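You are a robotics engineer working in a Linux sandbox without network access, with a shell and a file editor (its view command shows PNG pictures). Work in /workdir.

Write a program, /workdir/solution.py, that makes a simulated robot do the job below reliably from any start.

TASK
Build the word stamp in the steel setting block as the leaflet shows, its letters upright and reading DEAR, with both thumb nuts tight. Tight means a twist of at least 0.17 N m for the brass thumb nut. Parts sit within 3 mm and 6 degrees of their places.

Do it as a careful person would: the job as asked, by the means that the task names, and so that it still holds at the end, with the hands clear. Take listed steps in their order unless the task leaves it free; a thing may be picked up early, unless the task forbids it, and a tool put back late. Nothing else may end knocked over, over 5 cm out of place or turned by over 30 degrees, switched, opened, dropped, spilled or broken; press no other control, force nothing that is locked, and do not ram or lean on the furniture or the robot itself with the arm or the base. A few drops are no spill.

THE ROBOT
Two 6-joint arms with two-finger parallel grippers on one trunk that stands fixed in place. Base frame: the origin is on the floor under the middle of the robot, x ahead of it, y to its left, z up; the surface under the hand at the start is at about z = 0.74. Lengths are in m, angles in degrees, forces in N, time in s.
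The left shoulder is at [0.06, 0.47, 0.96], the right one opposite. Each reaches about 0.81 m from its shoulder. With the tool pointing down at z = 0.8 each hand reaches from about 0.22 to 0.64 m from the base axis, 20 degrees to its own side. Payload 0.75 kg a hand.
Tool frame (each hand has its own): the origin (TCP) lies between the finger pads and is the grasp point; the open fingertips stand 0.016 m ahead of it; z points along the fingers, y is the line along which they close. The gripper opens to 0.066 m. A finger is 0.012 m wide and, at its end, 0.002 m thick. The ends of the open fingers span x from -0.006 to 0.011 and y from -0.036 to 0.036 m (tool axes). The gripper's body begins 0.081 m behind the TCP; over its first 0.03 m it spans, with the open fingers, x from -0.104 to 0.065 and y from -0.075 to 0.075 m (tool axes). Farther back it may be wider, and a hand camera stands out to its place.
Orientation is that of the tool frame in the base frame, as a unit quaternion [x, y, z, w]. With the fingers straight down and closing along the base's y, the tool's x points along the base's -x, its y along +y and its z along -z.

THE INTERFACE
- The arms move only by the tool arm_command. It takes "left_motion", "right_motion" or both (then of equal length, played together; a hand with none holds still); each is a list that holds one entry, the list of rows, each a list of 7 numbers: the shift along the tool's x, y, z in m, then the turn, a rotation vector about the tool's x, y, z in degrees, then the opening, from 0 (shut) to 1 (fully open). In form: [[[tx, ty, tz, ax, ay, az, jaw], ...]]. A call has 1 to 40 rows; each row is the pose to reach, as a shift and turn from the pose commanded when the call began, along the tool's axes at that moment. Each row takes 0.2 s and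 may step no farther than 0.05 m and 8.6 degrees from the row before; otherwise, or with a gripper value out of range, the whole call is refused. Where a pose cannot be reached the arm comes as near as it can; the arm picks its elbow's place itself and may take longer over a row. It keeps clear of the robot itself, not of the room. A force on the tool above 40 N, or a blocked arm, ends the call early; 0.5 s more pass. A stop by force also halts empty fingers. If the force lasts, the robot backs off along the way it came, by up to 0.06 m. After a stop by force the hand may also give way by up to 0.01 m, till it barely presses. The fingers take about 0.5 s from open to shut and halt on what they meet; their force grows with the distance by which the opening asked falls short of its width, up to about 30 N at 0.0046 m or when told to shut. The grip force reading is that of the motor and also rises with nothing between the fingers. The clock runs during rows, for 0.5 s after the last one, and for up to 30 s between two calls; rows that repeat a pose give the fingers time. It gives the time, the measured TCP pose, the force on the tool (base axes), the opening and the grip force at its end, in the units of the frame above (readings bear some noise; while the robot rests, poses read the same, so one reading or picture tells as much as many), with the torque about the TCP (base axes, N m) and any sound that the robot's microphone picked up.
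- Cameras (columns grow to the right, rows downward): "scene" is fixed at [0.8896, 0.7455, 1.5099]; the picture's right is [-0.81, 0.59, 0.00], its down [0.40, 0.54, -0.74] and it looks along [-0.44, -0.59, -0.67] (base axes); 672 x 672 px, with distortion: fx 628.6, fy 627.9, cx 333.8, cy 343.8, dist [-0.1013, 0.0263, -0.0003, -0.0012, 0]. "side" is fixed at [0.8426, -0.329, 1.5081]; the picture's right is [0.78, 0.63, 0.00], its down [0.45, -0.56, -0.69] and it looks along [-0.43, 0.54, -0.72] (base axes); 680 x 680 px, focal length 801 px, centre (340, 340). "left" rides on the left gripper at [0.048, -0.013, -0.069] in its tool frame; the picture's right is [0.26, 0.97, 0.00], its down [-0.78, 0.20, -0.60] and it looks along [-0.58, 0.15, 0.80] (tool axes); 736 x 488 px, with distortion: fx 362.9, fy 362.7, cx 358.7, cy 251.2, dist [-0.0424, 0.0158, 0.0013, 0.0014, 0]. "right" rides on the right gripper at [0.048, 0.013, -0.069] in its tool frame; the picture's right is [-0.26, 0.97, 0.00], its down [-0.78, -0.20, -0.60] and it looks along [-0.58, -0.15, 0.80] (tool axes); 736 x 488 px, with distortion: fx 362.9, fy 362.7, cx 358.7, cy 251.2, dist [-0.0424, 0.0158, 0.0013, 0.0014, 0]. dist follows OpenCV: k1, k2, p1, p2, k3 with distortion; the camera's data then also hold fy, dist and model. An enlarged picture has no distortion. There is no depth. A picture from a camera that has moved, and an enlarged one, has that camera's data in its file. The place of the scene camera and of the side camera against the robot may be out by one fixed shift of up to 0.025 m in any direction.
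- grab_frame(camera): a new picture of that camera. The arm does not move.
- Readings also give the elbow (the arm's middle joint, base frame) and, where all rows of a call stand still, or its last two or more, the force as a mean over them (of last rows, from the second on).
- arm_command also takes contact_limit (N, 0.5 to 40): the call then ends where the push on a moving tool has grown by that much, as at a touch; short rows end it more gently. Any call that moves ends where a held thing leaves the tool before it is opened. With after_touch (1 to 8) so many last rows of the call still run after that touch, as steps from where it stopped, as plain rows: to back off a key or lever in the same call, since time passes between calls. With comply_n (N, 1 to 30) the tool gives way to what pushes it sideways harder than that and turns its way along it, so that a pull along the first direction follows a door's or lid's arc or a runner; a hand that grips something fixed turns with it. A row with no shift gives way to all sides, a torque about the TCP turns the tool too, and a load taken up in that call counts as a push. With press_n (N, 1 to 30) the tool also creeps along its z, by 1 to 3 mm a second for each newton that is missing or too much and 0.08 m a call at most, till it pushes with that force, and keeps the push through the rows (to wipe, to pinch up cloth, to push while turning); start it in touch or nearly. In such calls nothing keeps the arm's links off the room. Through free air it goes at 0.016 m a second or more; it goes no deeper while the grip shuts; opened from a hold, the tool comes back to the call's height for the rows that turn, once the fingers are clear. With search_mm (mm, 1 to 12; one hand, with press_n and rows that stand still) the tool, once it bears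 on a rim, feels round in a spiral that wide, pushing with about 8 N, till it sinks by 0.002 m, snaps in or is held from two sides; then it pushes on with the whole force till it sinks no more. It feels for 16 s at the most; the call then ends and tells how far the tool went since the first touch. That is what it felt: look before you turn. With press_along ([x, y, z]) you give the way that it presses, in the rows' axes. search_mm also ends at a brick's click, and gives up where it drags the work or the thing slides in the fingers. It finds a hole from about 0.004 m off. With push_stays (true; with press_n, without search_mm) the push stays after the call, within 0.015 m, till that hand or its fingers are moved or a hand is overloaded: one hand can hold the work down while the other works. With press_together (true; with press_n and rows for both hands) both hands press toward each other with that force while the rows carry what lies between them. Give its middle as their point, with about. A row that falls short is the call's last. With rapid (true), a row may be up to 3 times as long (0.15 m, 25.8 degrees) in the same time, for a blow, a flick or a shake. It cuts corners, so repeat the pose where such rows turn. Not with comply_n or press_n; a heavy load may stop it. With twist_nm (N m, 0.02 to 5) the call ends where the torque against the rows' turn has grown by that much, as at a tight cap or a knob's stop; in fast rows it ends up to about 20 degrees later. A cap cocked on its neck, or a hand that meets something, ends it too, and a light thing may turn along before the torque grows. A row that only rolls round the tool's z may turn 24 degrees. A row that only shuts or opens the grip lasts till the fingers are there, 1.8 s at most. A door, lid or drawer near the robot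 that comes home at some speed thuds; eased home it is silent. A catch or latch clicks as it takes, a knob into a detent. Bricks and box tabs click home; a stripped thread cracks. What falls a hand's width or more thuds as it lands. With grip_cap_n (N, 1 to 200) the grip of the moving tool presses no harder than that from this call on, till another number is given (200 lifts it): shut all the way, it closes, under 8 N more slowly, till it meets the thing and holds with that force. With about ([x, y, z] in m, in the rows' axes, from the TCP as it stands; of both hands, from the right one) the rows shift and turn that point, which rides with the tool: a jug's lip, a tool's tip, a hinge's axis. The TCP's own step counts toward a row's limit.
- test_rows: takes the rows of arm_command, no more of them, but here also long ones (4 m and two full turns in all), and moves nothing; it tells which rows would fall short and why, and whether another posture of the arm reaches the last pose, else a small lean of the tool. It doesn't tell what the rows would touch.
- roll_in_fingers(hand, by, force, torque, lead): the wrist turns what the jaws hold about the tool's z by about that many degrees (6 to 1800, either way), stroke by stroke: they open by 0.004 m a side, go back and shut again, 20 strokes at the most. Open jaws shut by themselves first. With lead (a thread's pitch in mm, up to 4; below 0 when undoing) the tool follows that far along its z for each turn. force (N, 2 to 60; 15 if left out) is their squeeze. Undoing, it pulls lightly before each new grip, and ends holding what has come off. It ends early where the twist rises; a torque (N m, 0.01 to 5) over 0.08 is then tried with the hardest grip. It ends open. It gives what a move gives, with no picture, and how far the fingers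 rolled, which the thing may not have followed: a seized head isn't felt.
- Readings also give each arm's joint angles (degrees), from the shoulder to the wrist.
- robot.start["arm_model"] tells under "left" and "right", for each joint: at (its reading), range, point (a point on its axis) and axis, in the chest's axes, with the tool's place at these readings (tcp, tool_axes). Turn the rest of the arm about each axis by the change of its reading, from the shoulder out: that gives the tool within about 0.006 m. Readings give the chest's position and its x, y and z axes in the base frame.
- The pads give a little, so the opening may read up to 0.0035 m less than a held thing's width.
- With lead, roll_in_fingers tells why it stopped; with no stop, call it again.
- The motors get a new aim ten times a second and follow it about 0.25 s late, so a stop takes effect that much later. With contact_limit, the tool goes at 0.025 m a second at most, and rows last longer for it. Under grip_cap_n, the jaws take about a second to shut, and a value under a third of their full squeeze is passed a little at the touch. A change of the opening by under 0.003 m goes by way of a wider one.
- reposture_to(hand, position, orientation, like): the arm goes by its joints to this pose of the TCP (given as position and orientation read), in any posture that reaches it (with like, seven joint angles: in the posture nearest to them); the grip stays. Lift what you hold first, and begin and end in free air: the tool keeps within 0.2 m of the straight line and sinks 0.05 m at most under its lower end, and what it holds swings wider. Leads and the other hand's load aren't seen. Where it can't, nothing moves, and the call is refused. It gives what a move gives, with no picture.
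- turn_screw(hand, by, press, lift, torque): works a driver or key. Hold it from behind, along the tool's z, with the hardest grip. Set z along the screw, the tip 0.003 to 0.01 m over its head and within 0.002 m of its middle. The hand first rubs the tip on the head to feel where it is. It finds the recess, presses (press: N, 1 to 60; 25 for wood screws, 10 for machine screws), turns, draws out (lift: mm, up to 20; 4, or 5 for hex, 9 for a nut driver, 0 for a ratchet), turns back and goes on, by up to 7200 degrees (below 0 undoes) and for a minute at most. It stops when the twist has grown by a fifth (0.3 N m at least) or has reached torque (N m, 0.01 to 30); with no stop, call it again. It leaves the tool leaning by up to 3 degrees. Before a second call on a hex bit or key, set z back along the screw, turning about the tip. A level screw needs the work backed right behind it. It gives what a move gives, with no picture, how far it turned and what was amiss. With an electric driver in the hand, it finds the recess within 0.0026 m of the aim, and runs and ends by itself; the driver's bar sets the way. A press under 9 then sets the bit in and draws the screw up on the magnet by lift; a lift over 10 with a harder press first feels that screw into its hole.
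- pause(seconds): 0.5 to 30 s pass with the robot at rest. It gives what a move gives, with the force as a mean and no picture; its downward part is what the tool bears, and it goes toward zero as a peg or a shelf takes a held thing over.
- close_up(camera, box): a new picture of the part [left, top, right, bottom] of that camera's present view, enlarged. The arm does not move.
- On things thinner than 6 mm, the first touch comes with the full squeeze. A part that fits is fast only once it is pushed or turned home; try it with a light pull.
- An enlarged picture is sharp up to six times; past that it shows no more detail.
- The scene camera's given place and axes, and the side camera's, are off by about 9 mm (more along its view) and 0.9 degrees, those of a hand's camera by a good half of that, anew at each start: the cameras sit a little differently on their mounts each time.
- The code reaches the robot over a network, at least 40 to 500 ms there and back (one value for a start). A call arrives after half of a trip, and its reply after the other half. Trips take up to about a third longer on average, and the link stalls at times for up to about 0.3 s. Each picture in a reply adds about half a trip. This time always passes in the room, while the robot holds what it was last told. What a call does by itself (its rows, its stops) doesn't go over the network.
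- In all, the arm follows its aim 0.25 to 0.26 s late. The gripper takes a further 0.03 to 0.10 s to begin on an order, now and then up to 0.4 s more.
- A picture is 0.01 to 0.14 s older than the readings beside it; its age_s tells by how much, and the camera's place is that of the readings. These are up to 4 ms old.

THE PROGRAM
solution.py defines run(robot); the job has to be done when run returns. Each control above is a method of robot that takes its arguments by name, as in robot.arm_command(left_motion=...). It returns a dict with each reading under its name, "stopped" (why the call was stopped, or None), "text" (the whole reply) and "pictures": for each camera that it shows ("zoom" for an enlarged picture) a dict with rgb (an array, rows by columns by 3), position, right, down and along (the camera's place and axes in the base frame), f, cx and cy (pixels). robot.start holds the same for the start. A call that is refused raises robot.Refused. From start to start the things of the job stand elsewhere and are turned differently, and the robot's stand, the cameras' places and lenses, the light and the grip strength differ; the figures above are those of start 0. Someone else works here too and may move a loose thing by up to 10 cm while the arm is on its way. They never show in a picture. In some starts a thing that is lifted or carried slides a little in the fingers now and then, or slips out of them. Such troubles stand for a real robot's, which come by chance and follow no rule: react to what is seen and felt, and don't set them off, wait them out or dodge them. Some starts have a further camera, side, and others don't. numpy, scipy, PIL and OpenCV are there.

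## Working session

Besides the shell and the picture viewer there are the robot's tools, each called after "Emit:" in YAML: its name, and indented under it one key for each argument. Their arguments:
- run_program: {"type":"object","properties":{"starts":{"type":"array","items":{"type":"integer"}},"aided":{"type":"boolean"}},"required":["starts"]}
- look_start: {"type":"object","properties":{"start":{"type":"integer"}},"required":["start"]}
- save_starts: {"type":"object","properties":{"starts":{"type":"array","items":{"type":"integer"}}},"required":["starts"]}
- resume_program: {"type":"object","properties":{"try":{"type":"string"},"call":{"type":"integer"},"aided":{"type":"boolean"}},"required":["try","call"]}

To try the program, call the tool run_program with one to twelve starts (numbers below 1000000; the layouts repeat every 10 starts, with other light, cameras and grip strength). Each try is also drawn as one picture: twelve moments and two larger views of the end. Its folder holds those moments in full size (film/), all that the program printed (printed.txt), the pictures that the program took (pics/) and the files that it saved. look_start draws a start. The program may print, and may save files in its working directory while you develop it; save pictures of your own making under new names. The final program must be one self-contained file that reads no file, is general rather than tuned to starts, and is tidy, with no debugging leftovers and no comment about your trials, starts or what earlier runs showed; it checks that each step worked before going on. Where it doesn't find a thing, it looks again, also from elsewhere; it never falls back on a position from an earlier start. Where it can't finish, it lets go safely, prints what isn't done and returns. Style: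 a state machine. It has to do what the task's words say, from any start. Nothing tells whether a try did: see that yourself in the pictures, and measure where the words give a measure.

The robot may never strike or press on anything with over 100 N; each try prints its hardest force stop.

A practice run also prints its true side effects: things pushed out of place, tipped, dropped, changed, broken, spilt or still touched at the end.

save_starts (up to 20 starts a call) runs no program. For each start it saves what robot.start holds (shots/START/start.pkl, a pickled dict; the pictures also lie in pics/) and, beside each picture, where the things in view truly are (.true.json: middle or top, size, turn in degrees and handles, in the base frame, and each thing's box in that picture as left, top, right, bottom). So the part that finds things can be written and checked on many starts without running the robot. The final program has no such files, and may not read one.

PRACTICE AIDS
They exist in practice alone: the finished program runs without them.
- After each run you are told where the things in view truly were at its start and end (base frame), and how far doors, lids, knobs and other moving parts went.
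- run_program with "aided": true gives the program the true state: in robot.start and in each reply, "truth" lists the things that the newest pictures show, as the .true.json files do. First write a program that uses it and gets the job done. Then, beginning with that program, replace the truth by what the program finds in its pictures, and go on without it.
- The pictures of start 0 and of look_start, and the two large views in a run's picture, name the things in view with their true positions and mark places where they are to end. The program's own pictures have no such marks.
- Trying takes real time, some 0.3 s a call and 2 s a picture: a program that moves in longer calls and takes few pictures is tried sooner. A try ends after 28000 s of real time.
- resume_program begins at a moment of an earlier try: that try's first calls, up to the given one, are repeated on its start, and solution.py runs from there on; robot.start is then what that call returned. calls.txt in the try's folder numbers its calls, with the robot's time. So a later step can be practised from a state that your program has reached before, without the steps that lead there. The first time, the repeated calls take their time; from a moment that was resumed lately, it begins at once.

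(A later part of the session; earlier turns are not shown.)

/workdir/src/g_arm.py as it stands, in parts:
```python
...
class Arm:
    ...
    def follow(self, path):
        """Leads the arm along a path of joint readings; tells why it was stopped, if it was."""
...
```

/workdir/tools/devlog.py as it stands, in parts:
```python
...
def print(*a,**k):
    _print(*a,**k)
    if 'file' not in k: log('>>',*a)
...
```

```bash
cd /workdir && cat src/i_skills.py
```

```text
# ---------------------------------------------------------------- skills

PARKING = {'left': hanging((0.27, 0.36, 1.1), -15), 'right': hanging((0.28, -0.34, 1.07), 15)}
HUBS = {'left': (0.35, 0.08), 'right': (0.35, -0.1)}
TOUCH = 7.0
SNUG, TIGHT = 0.13, 0.27
SPARE_GAP, PRESS = 0.8 * MM, 3 * MM
STANDING = spread((6, 6, 0.1), (0.1, 0.1, 5))
ON_STUD = spread((0.3, 0.3, 0.5), 0.7)
IN_FINGERS, IN_SEAT, ASKEW = spread(2, 5), spread(1.5, 3), spread(5, 10)


def raised(place, height):
    return shift(z=height) @ place


class Hands:
    """What the arms do with the parts, guided by the hand cameras."""

    def __init__(self, robot, parts):
        self.parts, self.arms = parts, {side: Arm(robot, side) for side in SIDES}
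        self.eyes = Eyes(parts, {side: arm.mount for side, arm in self.arms.items()})
        self.gauged, self.parked, self.lost = set(), set(), {}

    @property
    def belief(self):
        for side, arm in self.arms.items():
            if self.eyes.belief.joints.get(side) is not arm.q:
                self.eyes.belief.arm_at(side, arm.q)
        return self.eyes.belief

    def held(self, side):
        return next((part for part in self.parts if self.belief.support.get(part) == side), None)

    def room(self, but=()):
        carried = [part for side in SIDES if self.held(side) for part in self.eyes.riders(self.held(side))]
        return Room(self.belief, self.parts, list(but) + carried)

    def lose(self, part):
        """Notes that a part has to be sought near where it was. One that carries others keeps its last pose."""
        self.lost[part] = self.belief.place(part)[:3, 3]
        if len(self.eyes.riders(part)) == 1:
            self.belief.forget(part)

    # ---- going about

    def path(self, side, tools, start=None):
        path = [self.arms[side].q if start is None else start]
        for tool in tools:
            path += line(SIDES[side], path[-1], self.belief.readings_for(side, tool))
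        return path[1:]

    @staticmethod
    def check(side, stopped):
        if stopped:
            raise Trouble(f'the {side} arm was stopped: {stopped}')

    def go(self, side, *tools):
        self.check(side, self.arms[side].follow(self.path(side, tools)))

    def travel(self, side, goal):
        """Takes the hand up, over and down to goal, as low as the things on the way allow."""
        for other in SIDES:
            if other != side:
                self.park(other)
        self.parked.discard(side)
        self.check(side, self.arms[side].follow(self.route(side, goal)))

    def route(self, side, goal):
        arm, room, part, start = self.arms[side], self.room(), self.held(side), self.belief.place(side)
        load = apply(self.belief.between(side, part)[0], part.look.corners) if part else np.zeros((0, 3))
        lowest = np.vstack([load, (0, 0, FINGERTIP * MM)])
        floor = CLUTTER_Z + max(-(lowest @ tool[2, :3]).min() for tool in (start, goal))
        for height in floor + np.array([0, 0.025, 0.05, 0.09, 0.15, 0.27]):
            up, over = (raised(tool, max(0.0, height - tool[2, 3])) for tool in (start, goal))
            hub = [pose(tool[:3, :3], (*HUBS[side], tool[2, 3])) for tool in (up, over)]
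            for stops in ([over], hub + [over]):
                rise = self.path(side, [up])
                across = self.path(side, stops, rise[-1])
                if room.passes(side, across, max(arm.opening, arm.jaw), load):
                    return rise + across + self.path(side, [goal], across[-1])
        raise Trouble(f'there is no free way for the {side} hand')

    def park(self, side):
        if side not in self.parked:
            self.check(side, self.arms[side].follow(self.route(side, PARKING[side])))
            self.parked.add(side)

    def rise(self):
        """Takes both hands straight up, over everything, and then to their parking places."""
        for arm in self.arms.values():
            arm.anchor(joints_for(arm.sign, raised(arm.tool, max(0.0, 1.07 - arm.tool[2, 3]))))
        for side in sorted(SIDES, key=lambda side: -abs(self.arms[side].tool[1, 3])):
            self.arms[side].anchor(joints_for(SIDES[side], PARKING[side]))
            self.parked.add(side)

    def withdraw(self, side):
        """Lifts a hand clear of its work; it opens fully unless it holds a part."""
        arm = self.arms[side]
        self.go(side, raised(self.belief.place(side), 0.05))
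        if not self.held(side):
            arm.grip(FULL_OPENING)
        if not arm.anchored:
            arm.anchor(arm.q)

    def back_off(self, side):
        """Takes a hand out of whatever it was doing; it keeps only a part that it still holds."""
        arm = self.arms[side]
        if self.held(side) and arm.opening < 12 * MM:
            self.lose(self.held(side))
        if not self.held(side):
            arm.grip(arm.opening + 2 * PICK_GAP)
        self.withdraw(side)

    # ---- looking

    def look(self, side):
        arm = self.arms[side]
        picture = arm.picture()
        self.eyes.show(side, picture, arm.q, arm.opening)
        if not self.held(side) and side not in self.gauged and self.eyes.gauge_fingers():
            self.gauged.add(side)

    def track(self, part, least=0.3):
        """Updates a part from the last picture; if it should show there and doesn't, it is sought farther off."""
        eyes, support = self.eyes, self.belief.support[part]
        if support == TABLE:
            return eyes.track(part, STANDING, least) or eyes.find(part, around(self.belief.place(part)[:, 3], 0.12))
        return eyes.track(part, IN_FINGERS if support in SIDES else IN_SEAT, least) or eyes.track(part, ASKEW)

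    def confirm_all(self, but=()):
        """Sharpens the belief on the resting parts, and follows up loose ones that don't show where they should."""
        for part in self.parts[:-1]:
            if part not in but and self.belief.knows(part) and self.belief.support[part] not in SIDES:
                if not self.eyes.confirm(part) and self.belief.support[part] == TABLE and self.eyes.in_view(part):
                    self.track(part)

    def sight_anew(self, side, part, least=0.3):
        """Looks at a part and what it rests on; tells whether it still is about where it was believed to be."""
        before, stack = self.belief.place(part), self.belief.stack(part)
        self.look(side)
        if self.held(side):
            self.track(self.held(side))
        self.confirm_all(but=stack)
        if not any([self.track(each, least) for each in stack]):
            self.lose(stack[0])
            raise Trouble(f'the {stack[0]} is not where it was')
        moved = step_of(inv(before) @ self.belief.place(part))
        return np.linalg.norm(moved[:3]) < 0.012 and np.degrees(np.linalg.norm(moved[3:])) < 12

    # ---- fine moves

    def offset(self, key, goal):
        """The shift and turn, in base axes, that take a hand or what it holds to goal."""
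        now = self.belief.place(key)
        return goal[:3, 3] - now[:3, 3], rotvec(goal @ inv(now))

    def tool_for(self, side, key, goal):
        """The tool pose that brings key, the hand or what it holds, to goal."""
        return goal @ self.belief.between(key, side)[0]

    def centre(self, side, key, goal, tolerance):
        """Trims the wrist till key will pass through goal when the shoulder alone lowers the arm."""
        arm = self.arms[side]
        for _ in range(4):
            way, twist = self.offset(key, goal)
            rates = jacobian(arm.sign, arm.q)
            rates[:3] += np.cross(rates[3:].T, self.belief.between(side, key)[0][:3, 3] @ arm.tool[:3, :3].T).T
            change = np.linalg.solve(rates[[0, 1, 2, 5]][:, [1, 3, 4, 5]], np.r_[way, twist[2]])[1:]
            miss = np.linalg.norm(rates[:2, 3:] @ change)
            if (miss < tolerance and abs(np.degrees(change[2])) < 0.45) or way[2] > -2 * MM:
                return
            self.check(side, arm.trim(np.clip(np.degrees(change), -4, 4)))

    def lower(self, side, key, goal, straight_from, beyond=0.0):
        """Lowers key to goal, or beyond it, till it meets something; tells how far over goal it ends."""
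        for _ in range(30):
            height = -self.offset(key, goal)[0][2]
            if height + beyond < 0.8 * MM or self.arms[side].push > TOUCH:
                break
            straight = height < straight_from
            self.check(side, self.arms[side].sink(min(height + beyond, (3.0 if straight else 1.8) * MM), straight))
        return height

    # ---- pick and place

    def reach(self, move):
        """Brings the open fingers round the part; False if it has moved so that a new plan is needed."""
        part, side, hold, arm = move.part, move.side, move.hold, self.arms[move.side]
        self.travel(side, raised(self.belief.place(part) @ hold.tool, 0.06))
        if not self.sight_anew(side, part):
            return False
        self.eyes.map_table()
        arm.jaw = min(hold.width + 2 * PICK_GAP, FULL_OPENING)
        self.go(side, *(raised(self.belief.place(part) @ hold.tool, height) for height in (0.045, 0.02)))
        if not self.sight_anew(side, part):
            self.withdraw(side)
            return False
        goal = self.belief.place(part) @ hold.tool
        self.go(side, raised(goal, 0.006))
        self.centre(side, side, goal, 0.9 * MM)
        self.lower(side, side, goal, 0, beyond=-1.2 * MM)
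        if np.abs(self.offset(side, goal)[0]).max() > 4.5 * MM:
            raise Trouble(f'the fingers do not get down to the {part}')
        return True

    def pinch(self, move):
        arm = self.arms[move.side]
        arm.grip(0)
        if not -4.5 * MM < arm.opening - move.hold.width < 2 * MM:
            raise Trouble(f'the fingers closed to {arm.opening / MM:.1f} mm on the {move.part}')

    def grasp(self, move):
        """Closes the fingers on the part, which from then on goes with the hand."""
        try:
            self.pinch(move)
        except Trouble:
            self.lose(move.part)
            raise
        slid = step_of(self.belief.between(move.side, move.part)[0] @ move.hold.tool) * (1, 0, 1, 0, 1, 0)
        place = pose_of(slid) @ inv(move.hold.tool)
        carry = adjoint(inv(place))
        self.belief.seat(move.part, move.side, place, carry @ spread((0.8, 0.4, 0.8), (1, 1, 0.8)) @ carry.T)

    def check_held(self, move):
        if self.arms[move.side].opening < move.hold.width - 6 * MM:
            self.lose(move.part)
            raise Trouble(f'the {move.part} has left the fingers')

    def goal(self, move):
        return self.belief.place(move.support) @ move.place

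    def height(self, move):
        """How far the part is over its goal."""
        return -self.offset(move.part, self.goal(move))[0][2]

    def over_goal(self, move, height):
        """The tool pose at which the held part is this high over its goal."""
        return self.tool_for(move.side, move.part, raised(self.goal(move), height))

    def let_go(self, move):
        self.arms[move.side].grip(move.hold.width + 2 * LEAVE_GAP)
        self.withdraw(move.side)

    def release(self, move, cov):
        """Leaves the part on its support, where it settles level."""
        place = self.belief.between(move.support, move.part)[0]
        level = pose(turn('z', yaw_of(place))[:3, :3], (*place[:2, 3], move.place[2, 3]))
        self.belief.seat(move.part, move.support, level, cov)
        self.let_go(move)

    def set_down(self, move):
        """Stands the held part on its spot of the table; False if that has been taken meanwhile."""
        self.travel(move.side, self.over_goal(move, 0.04))
        self.check_held(move)
        self.look(move.side)
        self.confirm_all()
        self.track(move.part)
        if self.room().gap(apply(self.goal(move), move.part.look.corners)) < 8 * MM:
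            return False
        self.go(move.side, self.over_goal(move, 0.004))
        self.lower(move.side, move.part, self.goal(move), np.inf, beyond=4 * MM)
        self.check_held(move)
        self.release(move, spread((2, 2, 0.1), (0.1, 0.1, 3)))
        return True

    def vantage(self, move):
        """A tool pose near the goal from which the held part hides least of what it goes into."""
        over, room, arm = self.over_goal(move, move.part.mouth + 0.027), self.room(), self.arms[move.side]
        load = apply(self.belief.between(move.side, move.part)[0], move.part.look.corners)
        options = [(0.5, over)]
        for x, y in itertools.product((0, -0.03, 0.03, 0.06), (0, -0.03, 0.03, -0.055, 0.055)):
            way = over[:3, :2] @ (x, y)
            tool = shift(*way[:2]) @ over
            if room.arm_cost(move.side, tool) < 3 and (x == y == 0 or room.passes(
                    move.side, [self.belief.readings_for(move.side, tool)], arm.opening, load)):
                options.append((self.eyes.doubt(move.support, move.side, tool) + 0.002 * np.hypot(x, y), tool))
        return cheapest(options)[0][1]

    def sight_fit(self, move):
        """Looks at the held part and at the little that shows of its seat."""
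        self.check_held(move)
        self.look(move.side)
        self.track(move.part)
        for other in self.eyes.riders(self.belief.stack(move.support)[0]):
            self.eyes.confirm(other, least=0.04)

    def insert(self, move, depth, seeks):
        """Lowers the held part into its seat; tells whether it got to within depth of it."""
        part, side = move.part, move.side
        self.go(side, self.over_goal(move, part.mouth + 0.024), self.over_goal(move, part.mouth + 0.009))
        self.sight_fit(move)
        self.centre(side, part, raised(self.goal(move), part.mouth), 0.7 * MM)
        self.lower(side, part, self.goal(move), part.mouth - 2 * MM, beyond=3 * MM)
        for _ in range(seeks):
            if self.height(move) > depth:
                self.arms[side].seek(-self.belief.place(side)[2, :3])
        self.check_held(move)
        if self.height(move) > depth:
            self.sight_fit(move)
        return self.height(move) < depth

    def draw(self, move, way):
        """Pulls the block along way by the frame in its pocket, step by step, with the hand kept upright."""
        side, arm, block = move.side, self.arms[move.side], move.support
        self.pinch(move)
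        start = self.belief.place(side)
        for _ in range(40):
            gone = (self.belief.place(side) - start)[:3, 3] * (1, 1, 0)
            if (way - gone) @ unit(way) < 2 * MM or np.abs(arm.aim - arm.q).max() > 12:
                break
            goal = shift(*gone + 4 * MM * unit(way - gone) - PRESS * UP) @ start
            self.check(side, arm.haul(self.belief.readings_for(side, goal)))
        self.belief.nudge(block, shift(*gone) @ self.belief.place(block), spread((2, 2, 0), (0, 0, 3)))
        self.check(side, arm.relax())
        self.let_go(move)

    # ---- screwing

    def sector(self, move):
        return self.room([move.part]).sector(move.side, self.goal(move), move.hold)

    def astray(self, move):
        """How far (mm) the nut lies from its place between the fingers, along the tool's axes."""
        return (self.belief.between(move.side, move.part)[0] - inv(move.hold.tool))[:3, 3] / MM

    def roll(self, move, level, angle, pace=20.0, **options):
        """Rolls the hand round the stud to angle, as for a nut this high over its seat; tells why it was stopped."""
        side, arm, nut = move.side, self.arms[move.side], raised(self.goal(move), level)
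        angles = np.linspace(arm.aim[5], angle, int(abs(angle - arm.aim[5]) / pace) + 2)
        tools = rolled(self.belief, side, nut, move.hold, angles)
        return arm.roll([self.belief.readings_for(side, tool) for tool in tools], **options)

    def wind_back(self, move, first, last):
        """Opens the fingers a little and brings them round the nut to where a stroke begins."""
        side, arm = move.side, self.arms[move.side]
        arm.grip(move.hold.width + 2 * STROKE_GAP)
        for _ in range(6):
            self.check(side, self.roll(move, self.height(move), first))
            if abs(self.astray(move)[2]) < 3.6:
                self.look(side)
                self.confirm_all(but=[move.part])
                if not self.track(move.part) or np.linalg.norm(self.offset(move.part, self.goal(move))[0][:2]) > 2.5 * MM:
                    raise Trouble(f'the {move.part} is not on its stud')
                x, y, z = self.astray(move)
                if abs(x) < 2.8 and abs(y) < 2.5 and abs(z) < 3.8:
                    return
            self.check(side, self.roll(move, self.height(move), first + np.clip(last - first, -50, 50)))
        raise Trouble(f'the fingers do not come to rest round the {move.part}')

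    def stroke(self, move, angles, pace, twist):
        """Turns the gripped nut through angles, bearing down on it; tells whether it took this twist on the way."""
        arm, height = self.arms[move.side], self.height(move)
        before, level = arm.q[5], height + self.astray(move)[2] * MM - PRESS
        for angle in angles:
            stopped = self.roll(move, level, angle, pace, twist_nm=max(twist - max(arm.twist(), 0), 0.06))
            if np.linalg.norm(self.astray(move)[:2]) > 7 or 'force on' in (stopped or '') or 'left the' in (stopped or ''):
                raise Trouble(f'the hand was pushed off the {move.part}')
            met = bool(stopped) or arm.twist() > twist
            if met:
                break
        turns = abs(arm.q[5] - before) / 360
        lower = min(turns * THREAD_PITCH * MM, height + 0.5 * MM)
        self.belief.nudge(move.part, raised(self.belief.place(move.part), -lower), spread((0, 0, 0.3 * turns), 0))
        return met

    def start_thread(self, move):
        """Turns the held nut on the end of its thread, so that it takes, and lets go."""
        place = inv(self.goal(move)) @ self.belief.place(move.part)
        self.belief.seat(move.part, move.support, raised(move.place, np.clip(place[2, 3], 4 * MM, 8 * MM)), ON_STUD)
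        self.stroke(move, self.sector(move)[1:], 15, SNUG)
        self.let_go(move)

    def run_down(self, move):
        """Spins the nut down till it is just short of the plate."""
        first, last = self.sector(move)
        for _ in range(int(360 * (THREAD_LENGTH / THREAD_PITCH + 3) / abs(last - first)) + 1):
            left = 360 * (self.height(move) - SPARE_GAP) / (THREAD_PITCH * MM)
            if left < 60:
                return
            self.wind_back(move, first, last)
            self.pinch(move)
            if self.stroke(move, [first + np.clip(last - first, -left, left)], 20, SNUG):
                return
        raise Trouble(f'the {move.part} does not come down')

    def tighten(self, move, twist):
        """Turns the nut on slowly till it takes this twist."""
        first, last = self.sector(move)
        for _ in range(int(360 * 3.5 / abs(last - first)) + 1):
            self.wind_back(move, first, last)
            self.pinch(move)
            if self.stroke(move, np.linspace(first, last, int(abs(last - first) / 40) + 2)[1:], 3, twist):
                return
        raise Trouble(f'the {move.part} does not take a twist of {twist} N m')
```

```bash
cd /workdir && cat src/j_job.py; cat tools/devlog.py
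```

```text
# ---------------------------------------------------------------- the job

VIEWS = [('left', (0.28, 0.19, 1.04), -15), ('left', (0.27, 0.05, 1.02), -15), ('left', (0.29, -0.05, 0.98), -15),
         ('left', (0.36, 0.1, 1.0), 60), ('right', (0.27, -0.08, 1.0), 15), ('right', (0.36, -0.03, 0.98), -50),
         ('right', (0.33, -0.16, 0.95), 15), ('left', (0.33, 0.02, 0.95), 0), ('left', (0.31, 0.17, 0.95), 0)]
SEATED = spread((0.8, 0.8, 0.7), (1.5, 1.5, 2))
MOST_TRIES, MOST_TROUBLES = 14, 25


class State(enum.Enum):
    RISE, SURVEY, CHOOSE, PICK, SET_DOWN, INSERT, VERIFY, DRAW, SCREW, INSPECT, RECOVER, RETREAT, END = range(13)


class Work(enum.Enum):
    PLACE, RUN_DOWN, SNUG, TIGHTEN = 'put in place', 'run down', 'made snug', 'tightened'


class Job:
    """The state machine. Each state is the method of its name, which returns the next state."""

    def __init__(self, robot):
        self.parts = make_parts()
        self.block, self.frame, self.handle, *self.letters, first, second, self.leaflet = self.parts
        self.nuts = [first, second]
        self.hands = Hands(robot, self.parts)
        self.eyes = self.hands.eyes
        # One nut alone would lever the plate up, so both go down before either is tightened.
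        self.steps = [(part, Work.PLACE) for part in [self.frame] + self.letters + [self.handle]] + [
            (first, Work.PLACE), (first, Work.RUN_DOWN), (second, Work.PLACE), (second, Work.RUN_DOWN),
            (second, Work.SNUG), (first, Work.TIGHTEN), (second, Work.TIGHTEN)]
        self.move = self.way = self.reading = None
        self.tries = self.troubles = self.draws = 0

    @property
    def belief(self):
        return self.hands.belief

    def run(self, state=State.RISE):
        while state is not State.END:
            try:
                state = getattr(self, state.name.lower())()
            except Trouble as trouble:
                print(f'{state.name.lower()}: {trouble}')
                self.troubles += 1
                if state in (State.PICK, State.SET_DOWN, State.INSERT, State.DRAW):
                    self.move.hold.cost += 0.5
                if state is State.RETREAT:
                    state = State.END
                else:
                    state = State.RECOVER if self.troubles < MOST_TROUBLES else State.RETREAT
        for part, work in self.steps:
            print(f'Not done: the {part} is not {work.value}.')

    def step_done(self):
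        part, work = self.steps.pop(0)
        self.tries = 0
        print(f'The {part} is {work.value}.')

    def rise(self):
        self.hands.rise()
        return State.SURVEY

    # ---- finding the parts

    def missing(self):
        return [part for part in [self.leaflet] + self.parts[:-1]
                if part in self.hands.lost or part not in self.belief.support]

    def views(self):
        """Tool poses to look from: first round the places where parts were lost, then over the whole table."""
        sides = sorted(SIDES, key=lambda side: side in self.hands.parked)
        for part, at in list(self.hands.lost.items()):
            for yaw in (0, 70, -70, 140, -140):
                tool = hanging((*at[:2], 0.93), yaw) @ shift(0.11)
                side = next((side for side in sides if self.hands.room().arm_cost(side, tool) < 3), None)
                if side and part in self.hands.lost:
                    yield side, tool
        for side, at, yaw in VIEWS:
            yield side, hanging(at, yaw)

    def search(self, part):
        """Seeks a part in the last picture; one that was lost may also have come to rest in its seat or on the block."""
        if part is self.leaflet:
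            return self.eyes.find(part, ((0.25, 0.55), (0.3, 0.8)), 8)
        if self.move and self.move.part is part and self.move.support != TABLE and self.belief.knows(self.move.support):
            if self.eyes.find_at(part, self.move.support, self.move.place, ASKEW):
                return True
        if self.eyes.find(part, ZONE):
            return True
        if part not in self.hands.lost or part is self.block:
            return False
        near = around(self.belief.place(self.block)[:, 3], 0.1)
        return any(self.eyes.find(part, near, 3, height, PERCHED) for height in (0.013, 0.024, 0.038))

    def survey(self):
        least = 0 if self.eyes.bare.any() else 2
        for count, (side, tool) in enumerate(self.views()):
            if count >= least and not self.missing():
                break
            self.hands.travel(side, tool)
            self.hands.look(side)
            self.hands.confirm_all(but=self.missing())
            for part in self.missing():
                if self.search(part):
                    self.hands.lost.pop(part, None)
            self.eyes.map_table()
        return State.CHOOSE

    # ---- choosing the next move

    def seats(self, part):
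        """What a part goes on, and its places there."""
        if part is self.frame:
            return self.block, [shift(z=POCKET_FLOOR * MM) @ turn('z', yaw) for yaw in (0, 180)]
        if part is self.handle:
            return self.frame, [shift(z=PLATE_SEAT * MM) @ turn('z', yaw) for yaw in (0, 180)]
        if part in self.letters:
            slot = self.letters.index(part)
            if slot == 0:
                self.reading = turn('z', 180 * (self.belief.place(self.frame)[1, 0] > 0))
            return self.frame, [self.reading @ shift((slot - 1.5) * PITCH * MM, 0, LETTER_SEAT * MM)]
        taken = [self.end_of(nut) for nut in self.nuts if (nut, Work.PLACE) not in self.steps]
        return self.frame, [shift(end * STUD_X * MM, 0, NUT_SEAT * MM) @ turn('z', yaw)
                            for end in (-1, 1) if end not in taken for yaw in range(0, 360, 45)]

    def end_of(self, nut):
        return np.sign(self.belief.between(self.frame, nut)[0][0, 3])

    def picks(self, part):
        if self.belief.support[part] in SIDES:
            return [(0.0, self.move.side, self.move.hold)]
        return holds_on(self.hands.room([part]), part)

    def draw_needed(self):
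        """Plans to draw the block nearer, by its frame, if a stud is too far off for a hand to turn its nut."""
        room = self.hands.room(self.eyes.riders(self.block))
        if self.draws > 2 or stud_stretch(room, self.belief.place(self.block)) < (STUD_REACH if self.draws else 0.581):
            return False
        self.way = plan_draw(self.eyes, room, self.block)
        if self.way is None:
            return False
        room, seat = self.hands.room([self.frame]), self.belief.between(self.block, self.frame)[0]
        picks = [(cost + hold.cost, side, hold) for cost, side, hold in holds_on(room, self.frame)]
        _, side, hold = cheapest_at(room, cheapest(picks), shift(*self.way) @ self.belief.place(self.frame), LEAVE_GAP)
        self.move = Move(self.frame, side, hold, self.block, seat)
        return hold is not None

    def choose(self):
        if not self.steps:
            return State.INSPECT
        if (self.frame, Work.PLACE) not in self.steps and not self.sits(self.frame):
            self.steps.insert(0, (self.frame, Work.PLACE))
        part, work = self.steps[0]
        self.tries += 1
        if self.tries > MOST_TRIES:
            return State.RETREAT
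        absent = [each for each in self.missing() if each in (part, self.block, self.leaflet)]
        if absent:
            self.tries += 4
            raise Trouble(f'not found: {absent}')
        if work is Work.PLACE and self.sits(part):
            self.step_done()
            return State.CHOOSE
        if part is not self.frame and self.belief.support[part] not in SIDES and self.draw_needed():
            return State.DRAW
        room = self.hands.room(self.eyes.riders(part))
        if work is Work.PLACE:
            move = plan_move(room, part, self.picks(part), *self.seats(part), free_spots(self.eyes, room, part))
        else:
            move = plan_screwing(room, part, self.frame, shift(self.end_of(part) * STUD_X * MM, 0, NUT_SEAT * MM))
        if move is None:
            raise Trouble(f'there is no way to get at the {part}')
        self.move = move
        if work is not Work.PLACE:
            return State.SCREW
        return self.carry() if self.belief.support[part] in SIDES else State.PICK

    # ---- handling

    def carry(self):
        return State.SET_DOWN if self.move.support == TABLE else State.INSERT

    def pick(self):
        if not self.hands.reach(self.move):
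            return State.CHOOSE
        self.hands.grasp(self.move)
        return self.carry()

    def set_down(self):
        self.hands.set_down(self.move)
        return State.CHOOSE

    def insert(self):
        move, hands = self.move, self.hands
        hands.travel(move.side, hands.vantage(move))
        hands.check_held(move)
        if not hands.sight_anew(move.side, move.support, least=0.15):
            return State.CHOOSE
        hands.travel(move.side, hands.over_goal(move, move.part.mouth + 0.025))
        depth = (THREAD_LENGTH * (move.part in self.nuts) + 3) * MM
        # Feeling round with a long part that is half in would drag the block, so those are aimed anew first.
        seeks = (0, 0, 0, 2) if move.part in (self.frame, self.handle) else (2, 2, 2)
        if not any(hands.insert(move, depth, count) for count in seeks):
            self.tries += 2
            raise Trouble(f'the {move.part} does not go in')
        if move.part in self.nuts:
            hands.start_thread(move)
        else:
            hands.release(move, SEATED)
        return State.VERIFY

    def sits(self, part):
        """Whether a part is believed to be in one of its seats."""
        if self.belief.support.get(part) not in self.parts:
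            return False
        if part in self.nuts:
            x, y, z = self.belief.between(self.frame, part)[0][:3, 3] / MM
            return np.hypot(abs(x) - STUD_X, y) < 2.5 and -2 < z - NUT_SEAT < THREAD_LENGTH + 2.5
        support, seats = self.seats(part)
        offs = [step_of(inv(seat) @ self.belief.between(support, part)[0]) for seat in seats]
        return any(np.abs(off[:3]).max() < 2.4 * MM and np.degrees(np.abs(off[3:]).max()) < 4.5 for off in offs)

    def verify(self):
        part, side = self.move.part, self.move.side
        self.hands.look(side)
        for below in self.belief.stack(part)[:-1]:
            self.hands.track(below)
        if not self.hands.track(part):
            self.hands.lose(part)
            raise Trouble(f'the {part} is not where it was left')
        return State.CHOOSE

    def draw(self):
        if self.hands.reach(self.move):
            self.draws += 1
            self.hands.draw(self.move, self.way)
            self.hands.sight_anew(self.move.side, self.frame)
        return State.CHOOSE

    def screw(self):
        move, hands, work = self.move, self.hands, self.steps[0][1]
        self.belief.seat(move.part, self.frame, raised(move.place, hands.height(move)), ON_STUD)
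        if not hands.reach(move):
            return State.CHOOSE
        if work is Work.RUN_DOWN:
            hands.run_down(move)
        else:
            hands.tighten(move, TIGHT if work is Work.TIGHTEN else SNUG)
        hands.let_go(move)
        self.step_done()
        return State.CHOOSE

    # ---- ending

    def inspect(self):
        self.hands.sight_anew(self.move.side, self.move.part)
        self.steps = [(part, Work.PLACE) for part in [self.frame, self.handle] + self.nuts if not self.sits(part)]
        return State.RETREAT

    def recover(self):
        for side in SIDES:
            if side not in self.hands.parked:
                self.hands.back_off(side)
        return State.SURVEY

    def retreat(self):
        for side in SIDES:
            part = self.hands.held(side)
            if part:
                room, table = self.hands.room(), self.belief.place(TABLE)
                for spot in free_spots(self.eyes, room, part):
                    if room.cost(side, spot, self.move.hold, LEAVE_GAP) < np.inf and self.hands.set_down(
                            Move(part, side, self.move.hold, TABLE, inv(table) @ spot)):
                        break
            self.hands.park(side)
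        return State.END


def run(robot):
    Job(robot).run()
# ---- dev logging (appended at build time only)
import sys,pickle,time,traceback,os
np.set_printoptions(precision=2,suppress=True,linewidth=200)
_LOG=open('log.txt','w'); _N=[0]; _J=[None]
def log(*a): print(*a,file=_LOG,flush=True)
def S6(T): return step_of(T)*[1e3,1e3,1e3,57.296,57.296,57.296]
def draw(pic,items,others=(),img=None):
    im=np.ascontiguousarray(pic.rgb[:,:,::-1].astype(np.uint8)) if img is None else img
    for shape,place in items:
        e=Edges(pic,shape,place,others,3,piece_px=9)
        if not e.count: continue
        g,w=e.match(np.zeros(e.count),1.0)
        for p,ww in zip(e.origin,w):
            cv2.circle(im,tuple(int(round(v*16)) for v in p),14,(0,255,0) if ww>0.15 else (255,0,255),-1,cv2.LINE_AA,4)
    return im
def overlay(eyes):
    B=eyes.belief; im=draw(eyes.picture,[(eyes.fingers,B.between(eyes.camera,eyes.side)[0])])
    for p in eyes.parts:
        if B.knows(p): im=draw(eyes.picture,[(p.look.shape,B.between(eyes.camera,p)[0])],eyes.screens(B,[p]),im)
    return im
_pend=[None]
def _flush():
    if _pend[0]:
        eyes,name=_pend[0]; _pend[0]=None
        im=overlay(eyes); cv2.putText(im,name,(5,20),0,.6,(0,255,255),2); cv2.imwrite(name+'.jpg',im)
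def _wrap(cls,name,after=None,before=None):
    f=getattr(cls,name)
    def g(self,*a,**k):
        if before: before(self,*a,**k)
        r=f(self,*a,**k)
        if after: after(self,r,*a,**k)
        return r
    setattr(cls,name,g)
def _call(self,r,control,**k):
    _N[0]+=1
    if control not in('grab_frame','close_up'):
        log('   #%d t%.0f %s %s xyz'%(_N[0],r['clock'],self.side[0],control[:4]),self.tool[:3,3]*1e3,'F',np.array(r.get(self.side+'_mean force',r[self.side+'_ft_force'])),'w %.1f'%(self.opening*1e3),'g %.0f'%r[self.side+'_gripper_force'],r['stopped'] or '', *[l for l in r['text'].split('\n') if 'sound' in l or 'heard' in l or 'short' in l])
    if control=='roll_in_fingers': log(r['text'])
_wrap(Arm,'call',_call,lambda s,c,**k:_flush())
_wrap(Arm,'picture',lambda s,r,*a:_N.__setitem__(0,_N[0]+1),lambda s,*a:_flush())
_L={}
_wrap(Sight,'__init__',lambda s,r,*a:_L.__setitem__('s',s))
_wrap(Belief,'learn',lambda s,r,c,k,si,z:_L.update(chi=r,l=si))
def _look(self,r,side):
    _pend[0]=(self.eyes,'v%03d'%_N[0]); log('  look v%03d'%_N[0],side)
    B=self.eyes.belief; P=self.parts; ix=lambda k:P.index(k) if k in P else k
    pickle.dump(dict(x=B.x,cov=B.cov,support={ix(k):ix(v) for k,v in B.support.items()},base={ix(k):v for k,v in B.base.items()},joints=B.joints,side=side,opening=self.arms[side].opening,bare=np.packbits(self.eyes.bare),truth=self.arms[side].reply.get('truth')),open('v%03d.pkl'%_N[0],'wb'))
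_wrap(Hands,'look',_look)
def _rel(self,part):
    B=self.belief
    if not B.knows(part): return ''
    return '%s %s'%(B.support[part],S6(B.between(B.support[part],part)[0]))
_sight=Eyes.sight
def _s(self,belief,part,slack,pinned=False,least=.3):
    r=_sight(self,belief,part,slack,pinned,least); s=_L['s']
    sh=self.share(belief,part,s.place) if not pinned and s.score else 0
    if sh and (slack.any() or (not r and sh>max(least,.3))): log('     sight',part,'ok' if r else 'NO','%.2f,%.2f/%.2f'%(s.score,s.weakest,sh),'moved',S6(inv(belief.between(self.camera,part)[0])@s.place))
    return r
Eyes.sight=_s
_wrap(Eyes,'track',lambda s,r,p,*a,**k:r and log('      ->',p,'on',_rel(s,p),'chi %.0f'%_L['chi']))
_wrap(Eyes,'agrees',lambda s,r,p,*a:r or log('      surprise',p,'%.0f'%_L['chi']))
def _roll(s,r,move,level,angle,pace=20,**k):
    arm=s.arms[move.side]; log('      roll%s q5 %.0f twist %.3f T %.3f Fz %.0f h %.1f lvl %.1f'%('*' if k else '',arm.q[5],arm.twist(),arm.torque,arm.push,s.height(move)*1e3,level*1e3),'astray',s.astray(move).round(1),'lag',(arm.aim-arm.q)[1:3],r or '')
_wrap(Hands,'roll',_roll)
_wrap(Hands,'wind_back',lambda s,r,move,*a:log('      wound h %.2f gap %.2f'%(s.height(move)*1e3,s.belief.between(s.parts[2],move.part)[0][2,3]*1e3-PLATE_TOP),'handle',_rel(s,s.parts[2]),'block',S6(s.belief.place(s.parts[0]))[[0,1,5]]))
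_wrap(Arm,'haul',lambda s,r,q:log('      haul lag',s.aim-s.q,'miss',q-s.q))
_FL=open('follow.txt','w')
_wrap(Arm,'follow',lambda s,r,path:_FL.write(' '.join('%.3f'%v for v in np.r_[s.sign,s.anchored,len(path),s.q,path[-1]-s.q,s.aim-held_up(s.sign,s.q),s.way,(s.tool-tool_at(s.sign,path[-1]))[:3,3]*1e3])+'\n') and _FL.flush())
MOST_TROUBLES=7
_wrap(Hands,'sector',lambda s,r,*a:log('      sector',np.array(r)))
_wrap(Hands,'draw',None,lambda s,m,way:log('      draw',way*1e3))
_wrap(Hands,'insert',lambda s,r,m,*a:log('      inserted',r,'%.1f'%(s.height(m)*1e3)))
_wrap(Job,'sits',lambda s,r,p:log('      sits',p,r,_rel(s,p)))
_wrap(Arm,'trim',None,lambda s,c:log('      trim',c))
_wrap(Eyes,'find',lambda s,r,p,*a,**k:log('     find',p,r,*(['%.2f,%.2f'%(_L['l'].score,_L['l'].weakest),_rel(s,p)] if r else [])))
_wrap(Eyes,'gauge_fingers',lambda s,r:log('     gauge',r))
_OFF=['']
_wrap(Hands,'offset',lambda s,r,key,goal:log('      off',key,r[0]*1e3,np.degrees(r[1])) if sys._getframe(2).f_code.co_name in('lower','centre') else None)
def _mv(m): return 'None' if m is None or m.hold is None else '%s %s hold %s -> %s %s'%(m.part,m.side,np.r_[m.hold.tool[:3,3]*1e3,yaw_of(m.hold.tool@turn('y',180)),angle_between(m.hold.tool[:3,2],-UP)],m.support,S6(m.place))
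def _dump(job,state):
    B=job.eyes.belief; P=job.parts; ix=lambda k:P.index(k) if k in P else k; m=job.move
    plain=lambda o:{k:v for k,v in vars(o).items() if isinstance(v,(int,float,str,set,np.ndarray,np.floating))}
    pickle.dump(dict(x=B.x,cov=B.cov,support={ix(k):ix(v) for k,v in B.support.items()},base={ix(k):v for k,v in B.base.items()},joints=B.joints,bare=np.packbits(job.eyes.bare),
        arms={s:plain(a) for s,a in job.hands.arms.items()},hands=plain(job.hands),lost={ix(k):v for k,v in job.hands.lost.items()},steps=[(ix(p),w.name) for p,w in job.steps],job=plain(job),state=state,
        move=m and (ix(m.part),m.side,m.part.holds.index(m.hold) if m.hold in m.part.holds else 0,ix(m.support),m.place)),open('s%03d_%s.pkl'%(_N[0],state),'wb'))
class _Start:
    """robot whose start holds what a fresh Arm needs"""
    def __init__(s,robot,run):
        import json
        s._r=robot; s.start=dict(robot.start); s.start['pictures']={}
        for side in SIDES:
            d=json.load(open(run+'/pics/000_%s.json'%side)) if os.path.exists(run+'/pics/000_%s.json'%side) else json.load(open('/workdir/start0/pics/000_%s.json'%side)); d['rgb']=np.zeros((8,8,3)); s.start['pictures'][side]=d
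    def __getattr__(s,k): return getattr(s._r,k)
def load_job(robot,run,name):
    run='/workdir/runs/'+run; d=pickle.load(open(run+'/'+name+'.pkl','rb')); job=Job(_Start(robot,run)); P=job.parts; ix=lambda k:P[k] if isinstance(k,int) else k
    B=job.eyes.belief; B.x,B.cov,B.joints=d['x'],d['cov'],d['joints']; _N[0]=int(name[1:4])
    B.support={ix(k):ix(v) for k,v in d['support'].items()}; B.base={ix(k):v for k,v in d['base'].items()}
    job.eyes.bare=np.unpackbits(d['bare'])[:job.eyes.bare.size].reshape(job.eyes.bare.shape)>0
    for s,a in job.hands.arms.items():
        a.mount=B.base[s,'mount']
        if 'arms' in d: vars(a).update({k:v for k,v in d['arms'][s].items() if k not in('q','tool')})
    if 'arms' in d:
        vars(job.hands).update(d['hands']); m=d['move']
        if 'steps' in d: job.steps=[(P[i],Work[w]) for i,w in d['steps']]; vars(job).update(d['job']); job.hands.lost={P[k]:v for k,v in d['lost'].items()}
        else: job.steps=job.steps[len(d['done']):]
        if m:
            if isinstance(m[2],int): h=P[m[0]].holds[m[2]]
            else: h=Hold((0,0,0),0,0,0,0); vars(h).update(m[2])
            job.move=Move(P[m[0]],m[1],h,ix(m[3]),m[4])
        job.hands.look(m[1] if m else 'left')
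    return job,d
for _st in State:
    if hasattr(Job,_st.name.lower()):
        _wrap(Job,_st.name.lower(),(lambda s,r:log('  move',_mv(s.move))) if _st.name=='CHOOSE' else None,(lambda n:lambda s:(log('==',n,s.move.part if s.move else '','at',_N[0],'cpu %.0f'%time.process_time()),_dump(s,n)))(_st.name))
_ti=Trouble.__init__
def _t(self,*a): log('!! TROUBLE',*a); _ti(self,*a)
Trouble.__init__=_t
_print=print
def print(*a,**k):
    _print(*a,**k)
    if 'file' not in k: log('>>',*a)
_run=run
def run(robot):
    try: _run(robot)
    finally: _flush()
```

```bash
cd /workdir && for s in 110 111 112 113 114 115 116 117 118 119 120 121; do echo "=== $s"; grep -n "TROUBLE\|^>> The" runs/040_start$s/log.txt | cut -c1-110 | sed 's/>> The //; s/!! TROUBLE//' | tr '\n' ';' | sed 's/ is put in place\././g'; echo; done; cat tools/scr.py tools/brief.py
```

```text
=== 110
112:frame.;312:letter D.;455:letter E.;546:letter A.;641:letter R.;783:handle.;798: the first nut is not where it was;905:first nut.;970: the fingers do not come to rest round the first nut;1034: the fingers do not come to rest round the first nut;1097: the fingers do not come to rest round the first nut;1166: the fingers do not come to rest round the first nut;1228: the fingers do not come to rest round the first nut;1294: the fingers do not come to rest round the first nut;
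=== 111
108:frame.;202:letter D.;285:letter E.;422:letter A.;427: there is no way to get at the letter R;437: there is no way to get at the letter R;447: there is no way to get at the letter R;457: there is no way to get at the letter R;467: there is no way to get at the letter R;477: there is no way to get at the letter R;487: there is no way to get at the letter R;
=== 112
112:frame.;353:letter D.;499:letter E.;599:letter A.;690:letter R.;838: the setting block is not where it was;863: the setting block is not where it was;889: the setting block is not where it was;914: the setting block is not where it was;939: the setting block is not where it was;964: the setting block is not where it was;989: the setting block is not where it was;
=== 113
26: the left arm was stopped: it fell short;31: the left arm was stopped: it fell short;143:frame.;337:letter D.;349: the letter E is not where it was;495:letter E.;585:letter A.;732:letter R.;834:handle.;927:first nut.;1017: the fingers do not come to rest round the first nut;1168: the fingers do not come to rest round the first nut;1236: the hand was pushed off the first nut;1287: the hand was pushed off the first nut;
=== 114
27: the left arm was stopped: it fell short;122:frame.;508: the letter D is not where it was;654:letter D.;750:letter E.;847:letter A.;943:letter R.;1043:handle.;1169:first nut.;1239: the fingers do not come to rest round the first nut;1320: the fingers do not come to rest round the first nut;1389: the fingers do not come to rest round the first nut;1455: the fingers do not come to rest round the first nut;1524: the fingers do not come to rest round the first nut;
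=== 115
29: the left arm was stopped: it fell short;34: the left arm was stopped: it fell short;39: the left arm was stopped: it fell short;54: the left arm was stopped: it fell short;209:frame.;345:letter D.;446:letter E.;555:letter A.;646:letter R.;662: the handle is not where it was;685: the handle is not where it was;786:handle.;923:first nut.;1020:first nut is run down.;1064: the setting block is not where it was;
=== 116
228:frame.;439:letter D.;537:letter E.;621:letter A.;766:letter R.;875:handle.;957: the first nut is not where it was left;1074:first nut.;1167:first nut is run down.;1295:second nut.;1484:second nut is run down.;1558:second nut is made snug.;1684: the hand was pushed off the first nut;1741: the hand was pushed off the first nut;1800: the hand was pushed off the first nut;1856:first nut is tightened.;1924:second nut is tightened.;
=== 117
119:frame.;366:letter D.;479:letter E.;580:letter A.;675:letter R.;772:handle.;869:first nut.;921:first nut is run down.;959: the right arm was stopped: stopped in row 10 (right hand): the held thing left the tool; the co;1037: the second nut is not where it was;1114: the second nut is not where it was;1193: the second nut is not where it was;1250: the left arm was stopped: it fell short;1255: the left arm was stopped: it fell short;1260: the left arm was stopped: it fell short;
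=== 118
110:frame.;243:letter D.;335:letter E.;475:letter A.;617: the letter R does not go in;686:letter R.;784:handle.;885: the first nut is not where it was left;900: there is no way to get at the frame;909: there is no way to get at the frame;918: there is no way to get at the frame;927: there is no way to get at the frame;936: there is no way to get at the frame;
=== 119
117:frame.;222:letter D.;348:letter E.;424:letter A.;517:letter R.;616:handle.;766:first nut.;843: the fingers do not come to rest round the first nut;933: the fingers do not come to rest round the first nut;1029:frame.;1112:first nut is run down.;1237:frame.;1377:second nut.;1455: the fingers do not come to rest round the second nut;1548: the fingers do not come to rest round the second nut;1635: the fingers do not come to rest round the second nut;1728: the fingers do not come to rest round the second nut;1810: the fingers do not come to rest round the second nut;
=== 120
116:frame.;332:letter D.;479:letter E.;563:letter A.;663:letter R.;932: the handle does not go in;950: the setting block is not where it was;968: the left arm was stopped: it fell short;972: the left arm was stopped: it fell short;976: the left arm was stopped: it fell short;980: the left arm was stopped: it fell short;999: the left arm was stopped: it fell short;1003: the handle has left the fingers;
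=== 121
99:frame.;209:letter D.;298:letter E.;438:letter A.;443: there is no way to get at the letter R;453: there is no way to get at the letter R;463: there is no way to get at the letter R;473: there is no way to get at the letter R;478: the left arm was stopped: it fell short;489: there is no way to get at the letter R;499: there is no way to get at the letter R;
"""scr.py run [from] [to]: screwing lines of a log"""
import sys,re
a=int(sys.argv[2]) if len(sys.argv)>2 else 0; b=int(sys.argv[3]) if len(sys.argv)>3 else 10**9; n=0; on=False; w=''
for l in open(sys.argv[1]+'/log.txt'):
    m=re.match(r'\s+#(\d+).* w (\S+) g (\S+)',l)
    if m: n=int(m[1]); w=m[2]+'/'+m[3]
    if l.startswith('=='): on='SCREW' in l or 'INSERT' in l and 'nut' in l
    if a<=n<=b and (on and re.match(r'\s+(roll|wound|sector|surprise|inserted)|==',l) or l.startswith(('!!','>>'))):
        print(n,re.sub(r'\s+',' ',l).replace('[ ','[').replace(' ]',']').replace('stopped in ','').replace('; the commanded pose is now the measured one','').strip()[:190],w if 'roll*' in l else '')
"""brief.py run [from] [to]: condensed log"""
import sys,re
L=open(sys.argv[1]+'/log.txt').read().split('\n'); a=int(sys.argv[2]) if len(sys.argv)>2 else 0; b=int(sys.argv[3]) if len(sys.argv)>3 else 10**9
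n=0; last=''; out=[]
def sq(s): return re.sub(r'\s+',' ',s).replace('[ ','[').replace(' ]',']').strip()
for l in L:
    m=re.match(r'\s+#(\d+) t(\d+) (\w) (\w+) xyz (\[.*?\]) F (\[.*?\]) w (\S+) g (\S+) ?(.*)',l)
    if m: n=int(m[1])
    if not a<=n<=b: continue
    if m:
        F=[float(v) for v in m[6][1:-1].split()]
        out.append('#%s%s F%.0f w%s %s'%(m[1],m[3],F[2],m[7],m[9][:70]))
    elif l.strip().startswith('off '):
        v=[float(x) for x in re.findall(r'-?\d+\.\d*',l)]
        t=' (%.1f %.1f %.1f|%.1f)'%(v[0],v[1],v[2],v[5])
        if out and not out[-1].endswith(t): out[-1]+=t
    elif 'trim' in l: out[-1]+=' T'
    elif 'centred' in l: out[-1]+=' C'+sq(l)[7:]
    else: out.append('\n'+sq(l)+'\n' if l.startswith('==') or '!!' in l else '\n'+sq(l))
print(re.sub(r'\n\s*;?\s*\n','\n','; '.join(out)).replace('; \n','\n'))
```

```bash
cd /workdir && python tools/scr.py runs/040_start110 880 1040; echo; python tools/scr.py runs/040_start114 1150 1330
```

```text
(no output)
```

```bash
cd /workdir && for s in 113 114 115 117 120 121; do echo == $s; python - <<E
import numpy as np
np.set_printoptions(precision=1,suppress=True,linewidth=200)
d=np.loadtxt('runs/040_start$s/follow.txt')
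for i,r in enumerate(d):
    if np.abs(r[9:15]).max()>4: print(i,r[:3],'q',r[3:9],'miss',r[9:15],'err',r[-3:])
E
done
```

```text
== 113
2 [1. 0. 9.] q [ 66.1  53.7  18.5  -2.5 107.1  52.1] miss [ 0.1  3.8 -7.  -0.   4.2  0.1] err [ 1.2 -0.8  3.1]
3 [1. 0. 3.] q [ 66.2  51.2  17.9  -2.5 111.7  52.6] miss [-0.1  1.7 -6.4  0.1  3.1 -0.4] err [ -0.   -0.1 -14.6]
4 [1. 0. 3.] q [ 66.3  47.3  16.4  -2.5 116.3  52.5] miss [-0.   2.9 -4.8 -0.1  2.8  0.1] err [-0.6 -0.2  4. ]
== 114
2 [1. 0. 9.] q [ 65.7  52.9  20.1   4.9 106.9  48.3] miss [ 0.2  4.3 -8.6 -0.1  4.5  0.3] err [ 0.7  1.4 -0.3]
== 115
2 [1. 0. 9.] q [ 65.9  54.3  17.6   2.9 105.2  52.8] miss [-0.1  2.6 -6.   0.3  3.  -0. ] err [-0.   0.9 -3.9]
3 [1. 0. 3.] q [ 65.9  50.6  16.6   3.  109.1  53. ] miss [-0.1  2.1 -5.  -0.1  3.2 -0.2] err [-0.2 -2.3 -3.7]
4 [1. 0. 3.] q [ 65.9  44.6  17.9   3.2 112.8  52.5] miss [ 0.   4.4 -6.2 -0.2  3.1  0.4] err [-2.3  3.  12.2]
8 [1. 0. 9.] q [ 65.8  54.7  16.8   3.1 105.5  52.8] miss [ 0.1  2.2 -5.2  0.2  2.7  0. ] err [ 1.   0.7 -4.1]
== 117
73 [-1.  0. 19.] q [55.9 34.3 89.7  2.1 57.1 98.5] miss [  -3.4   20.4  -47.7    0.4   25.6 -105.1] err [-91.5 -77.9 -43.7]
83 [ 1.  1. 10.] q [ 66.1  55.8  15.3   0.8 109.2  52.8] miss [-0.1  1.9 -4.   0.   2.1 -0.1] err [-1.1 -0.4 -1. ]
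125 [ 1.  0. 10.] q [ 65.7  54.9  17.2   0.9 108.5  52.8] miss [ 0.3  2.9 -6.  -0.1  2.9 -0. ] err [ 2.   2.2 -1.2]
126 [1. 0. 3.] q [ 65.8  52.2  16.6   0.8 112.7  52.3] miss [-0.1  1.3 -5.4  0.2  3.1  0.3] err [  0.1  -2.  -13. ]
127 [1. 0. 3.] q [ 65.9  44.9  19.7   0.7 115.   51.9] miss [-0.   5.7 -8.5  0.1  4.6  0.3] err [-1.4  2.5 13.2]
== 120
2 [1. 1. 9.] q [ 65.8  54.7  16.    2.  107.9  51.6] miss [ 0.1  2.2 -4.3  0.2  2.4  0.1] err [1.9 0.6 0.7]
80 [1. 0. 9.] q [ 66.2  52.4  21.    1.6 105.5  51.7] miss [-0.   4.9 -9.5  0.2  5.   0.2] err [-0.4  1.4  1.2]
81 [1. 0. 3.] q [ 66.3  51.6  16.9   1.8 111.4  51.7] miss [-0.1  1.2 -5.4 -0.1  3.2  0. ] err [ -0.4  -2.7 -14.1]
82 [1. 0. 3.] q [ 66.2  49.   18.    1.9 112.   51.3] miss [ 0.1  1.1 -6.5 -0.1  6.3  0.3] err [  4.8 -11.5 -20.5]
83 [1. 0. 3.] q [ 66.2  44.8  17.7   1.9 116.1  51.3] miss [-0.   3.3 -6.2  0.1  3.3  0. ] err [-0.3  0.5  2. ]
89 [1. 0. 9.] q [ 66.1  54.7  16.8   1.8 107.8  51.9] miss [ 0.1  2.6 -5.3 -0.   2.7  0.1] err [ 0.1  0.5 -0.4]
== 121
39 [1. 0. 3.] q [ 41.9  48.9  18.    3.7 114.6 -54.2] miss [ 0.1  2.9 -6.  -0.2  3.3  0.3] err [ 0.  -0.4 -0.4]
40 [1. 0. 3.] q [ 42.1  46.4  16.6   3.3 119.  -54. ] miss [-0.1  1.4 -4.5  0.3  2.8 -0.1] err [ 2.  -1.8 -8.3]
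```

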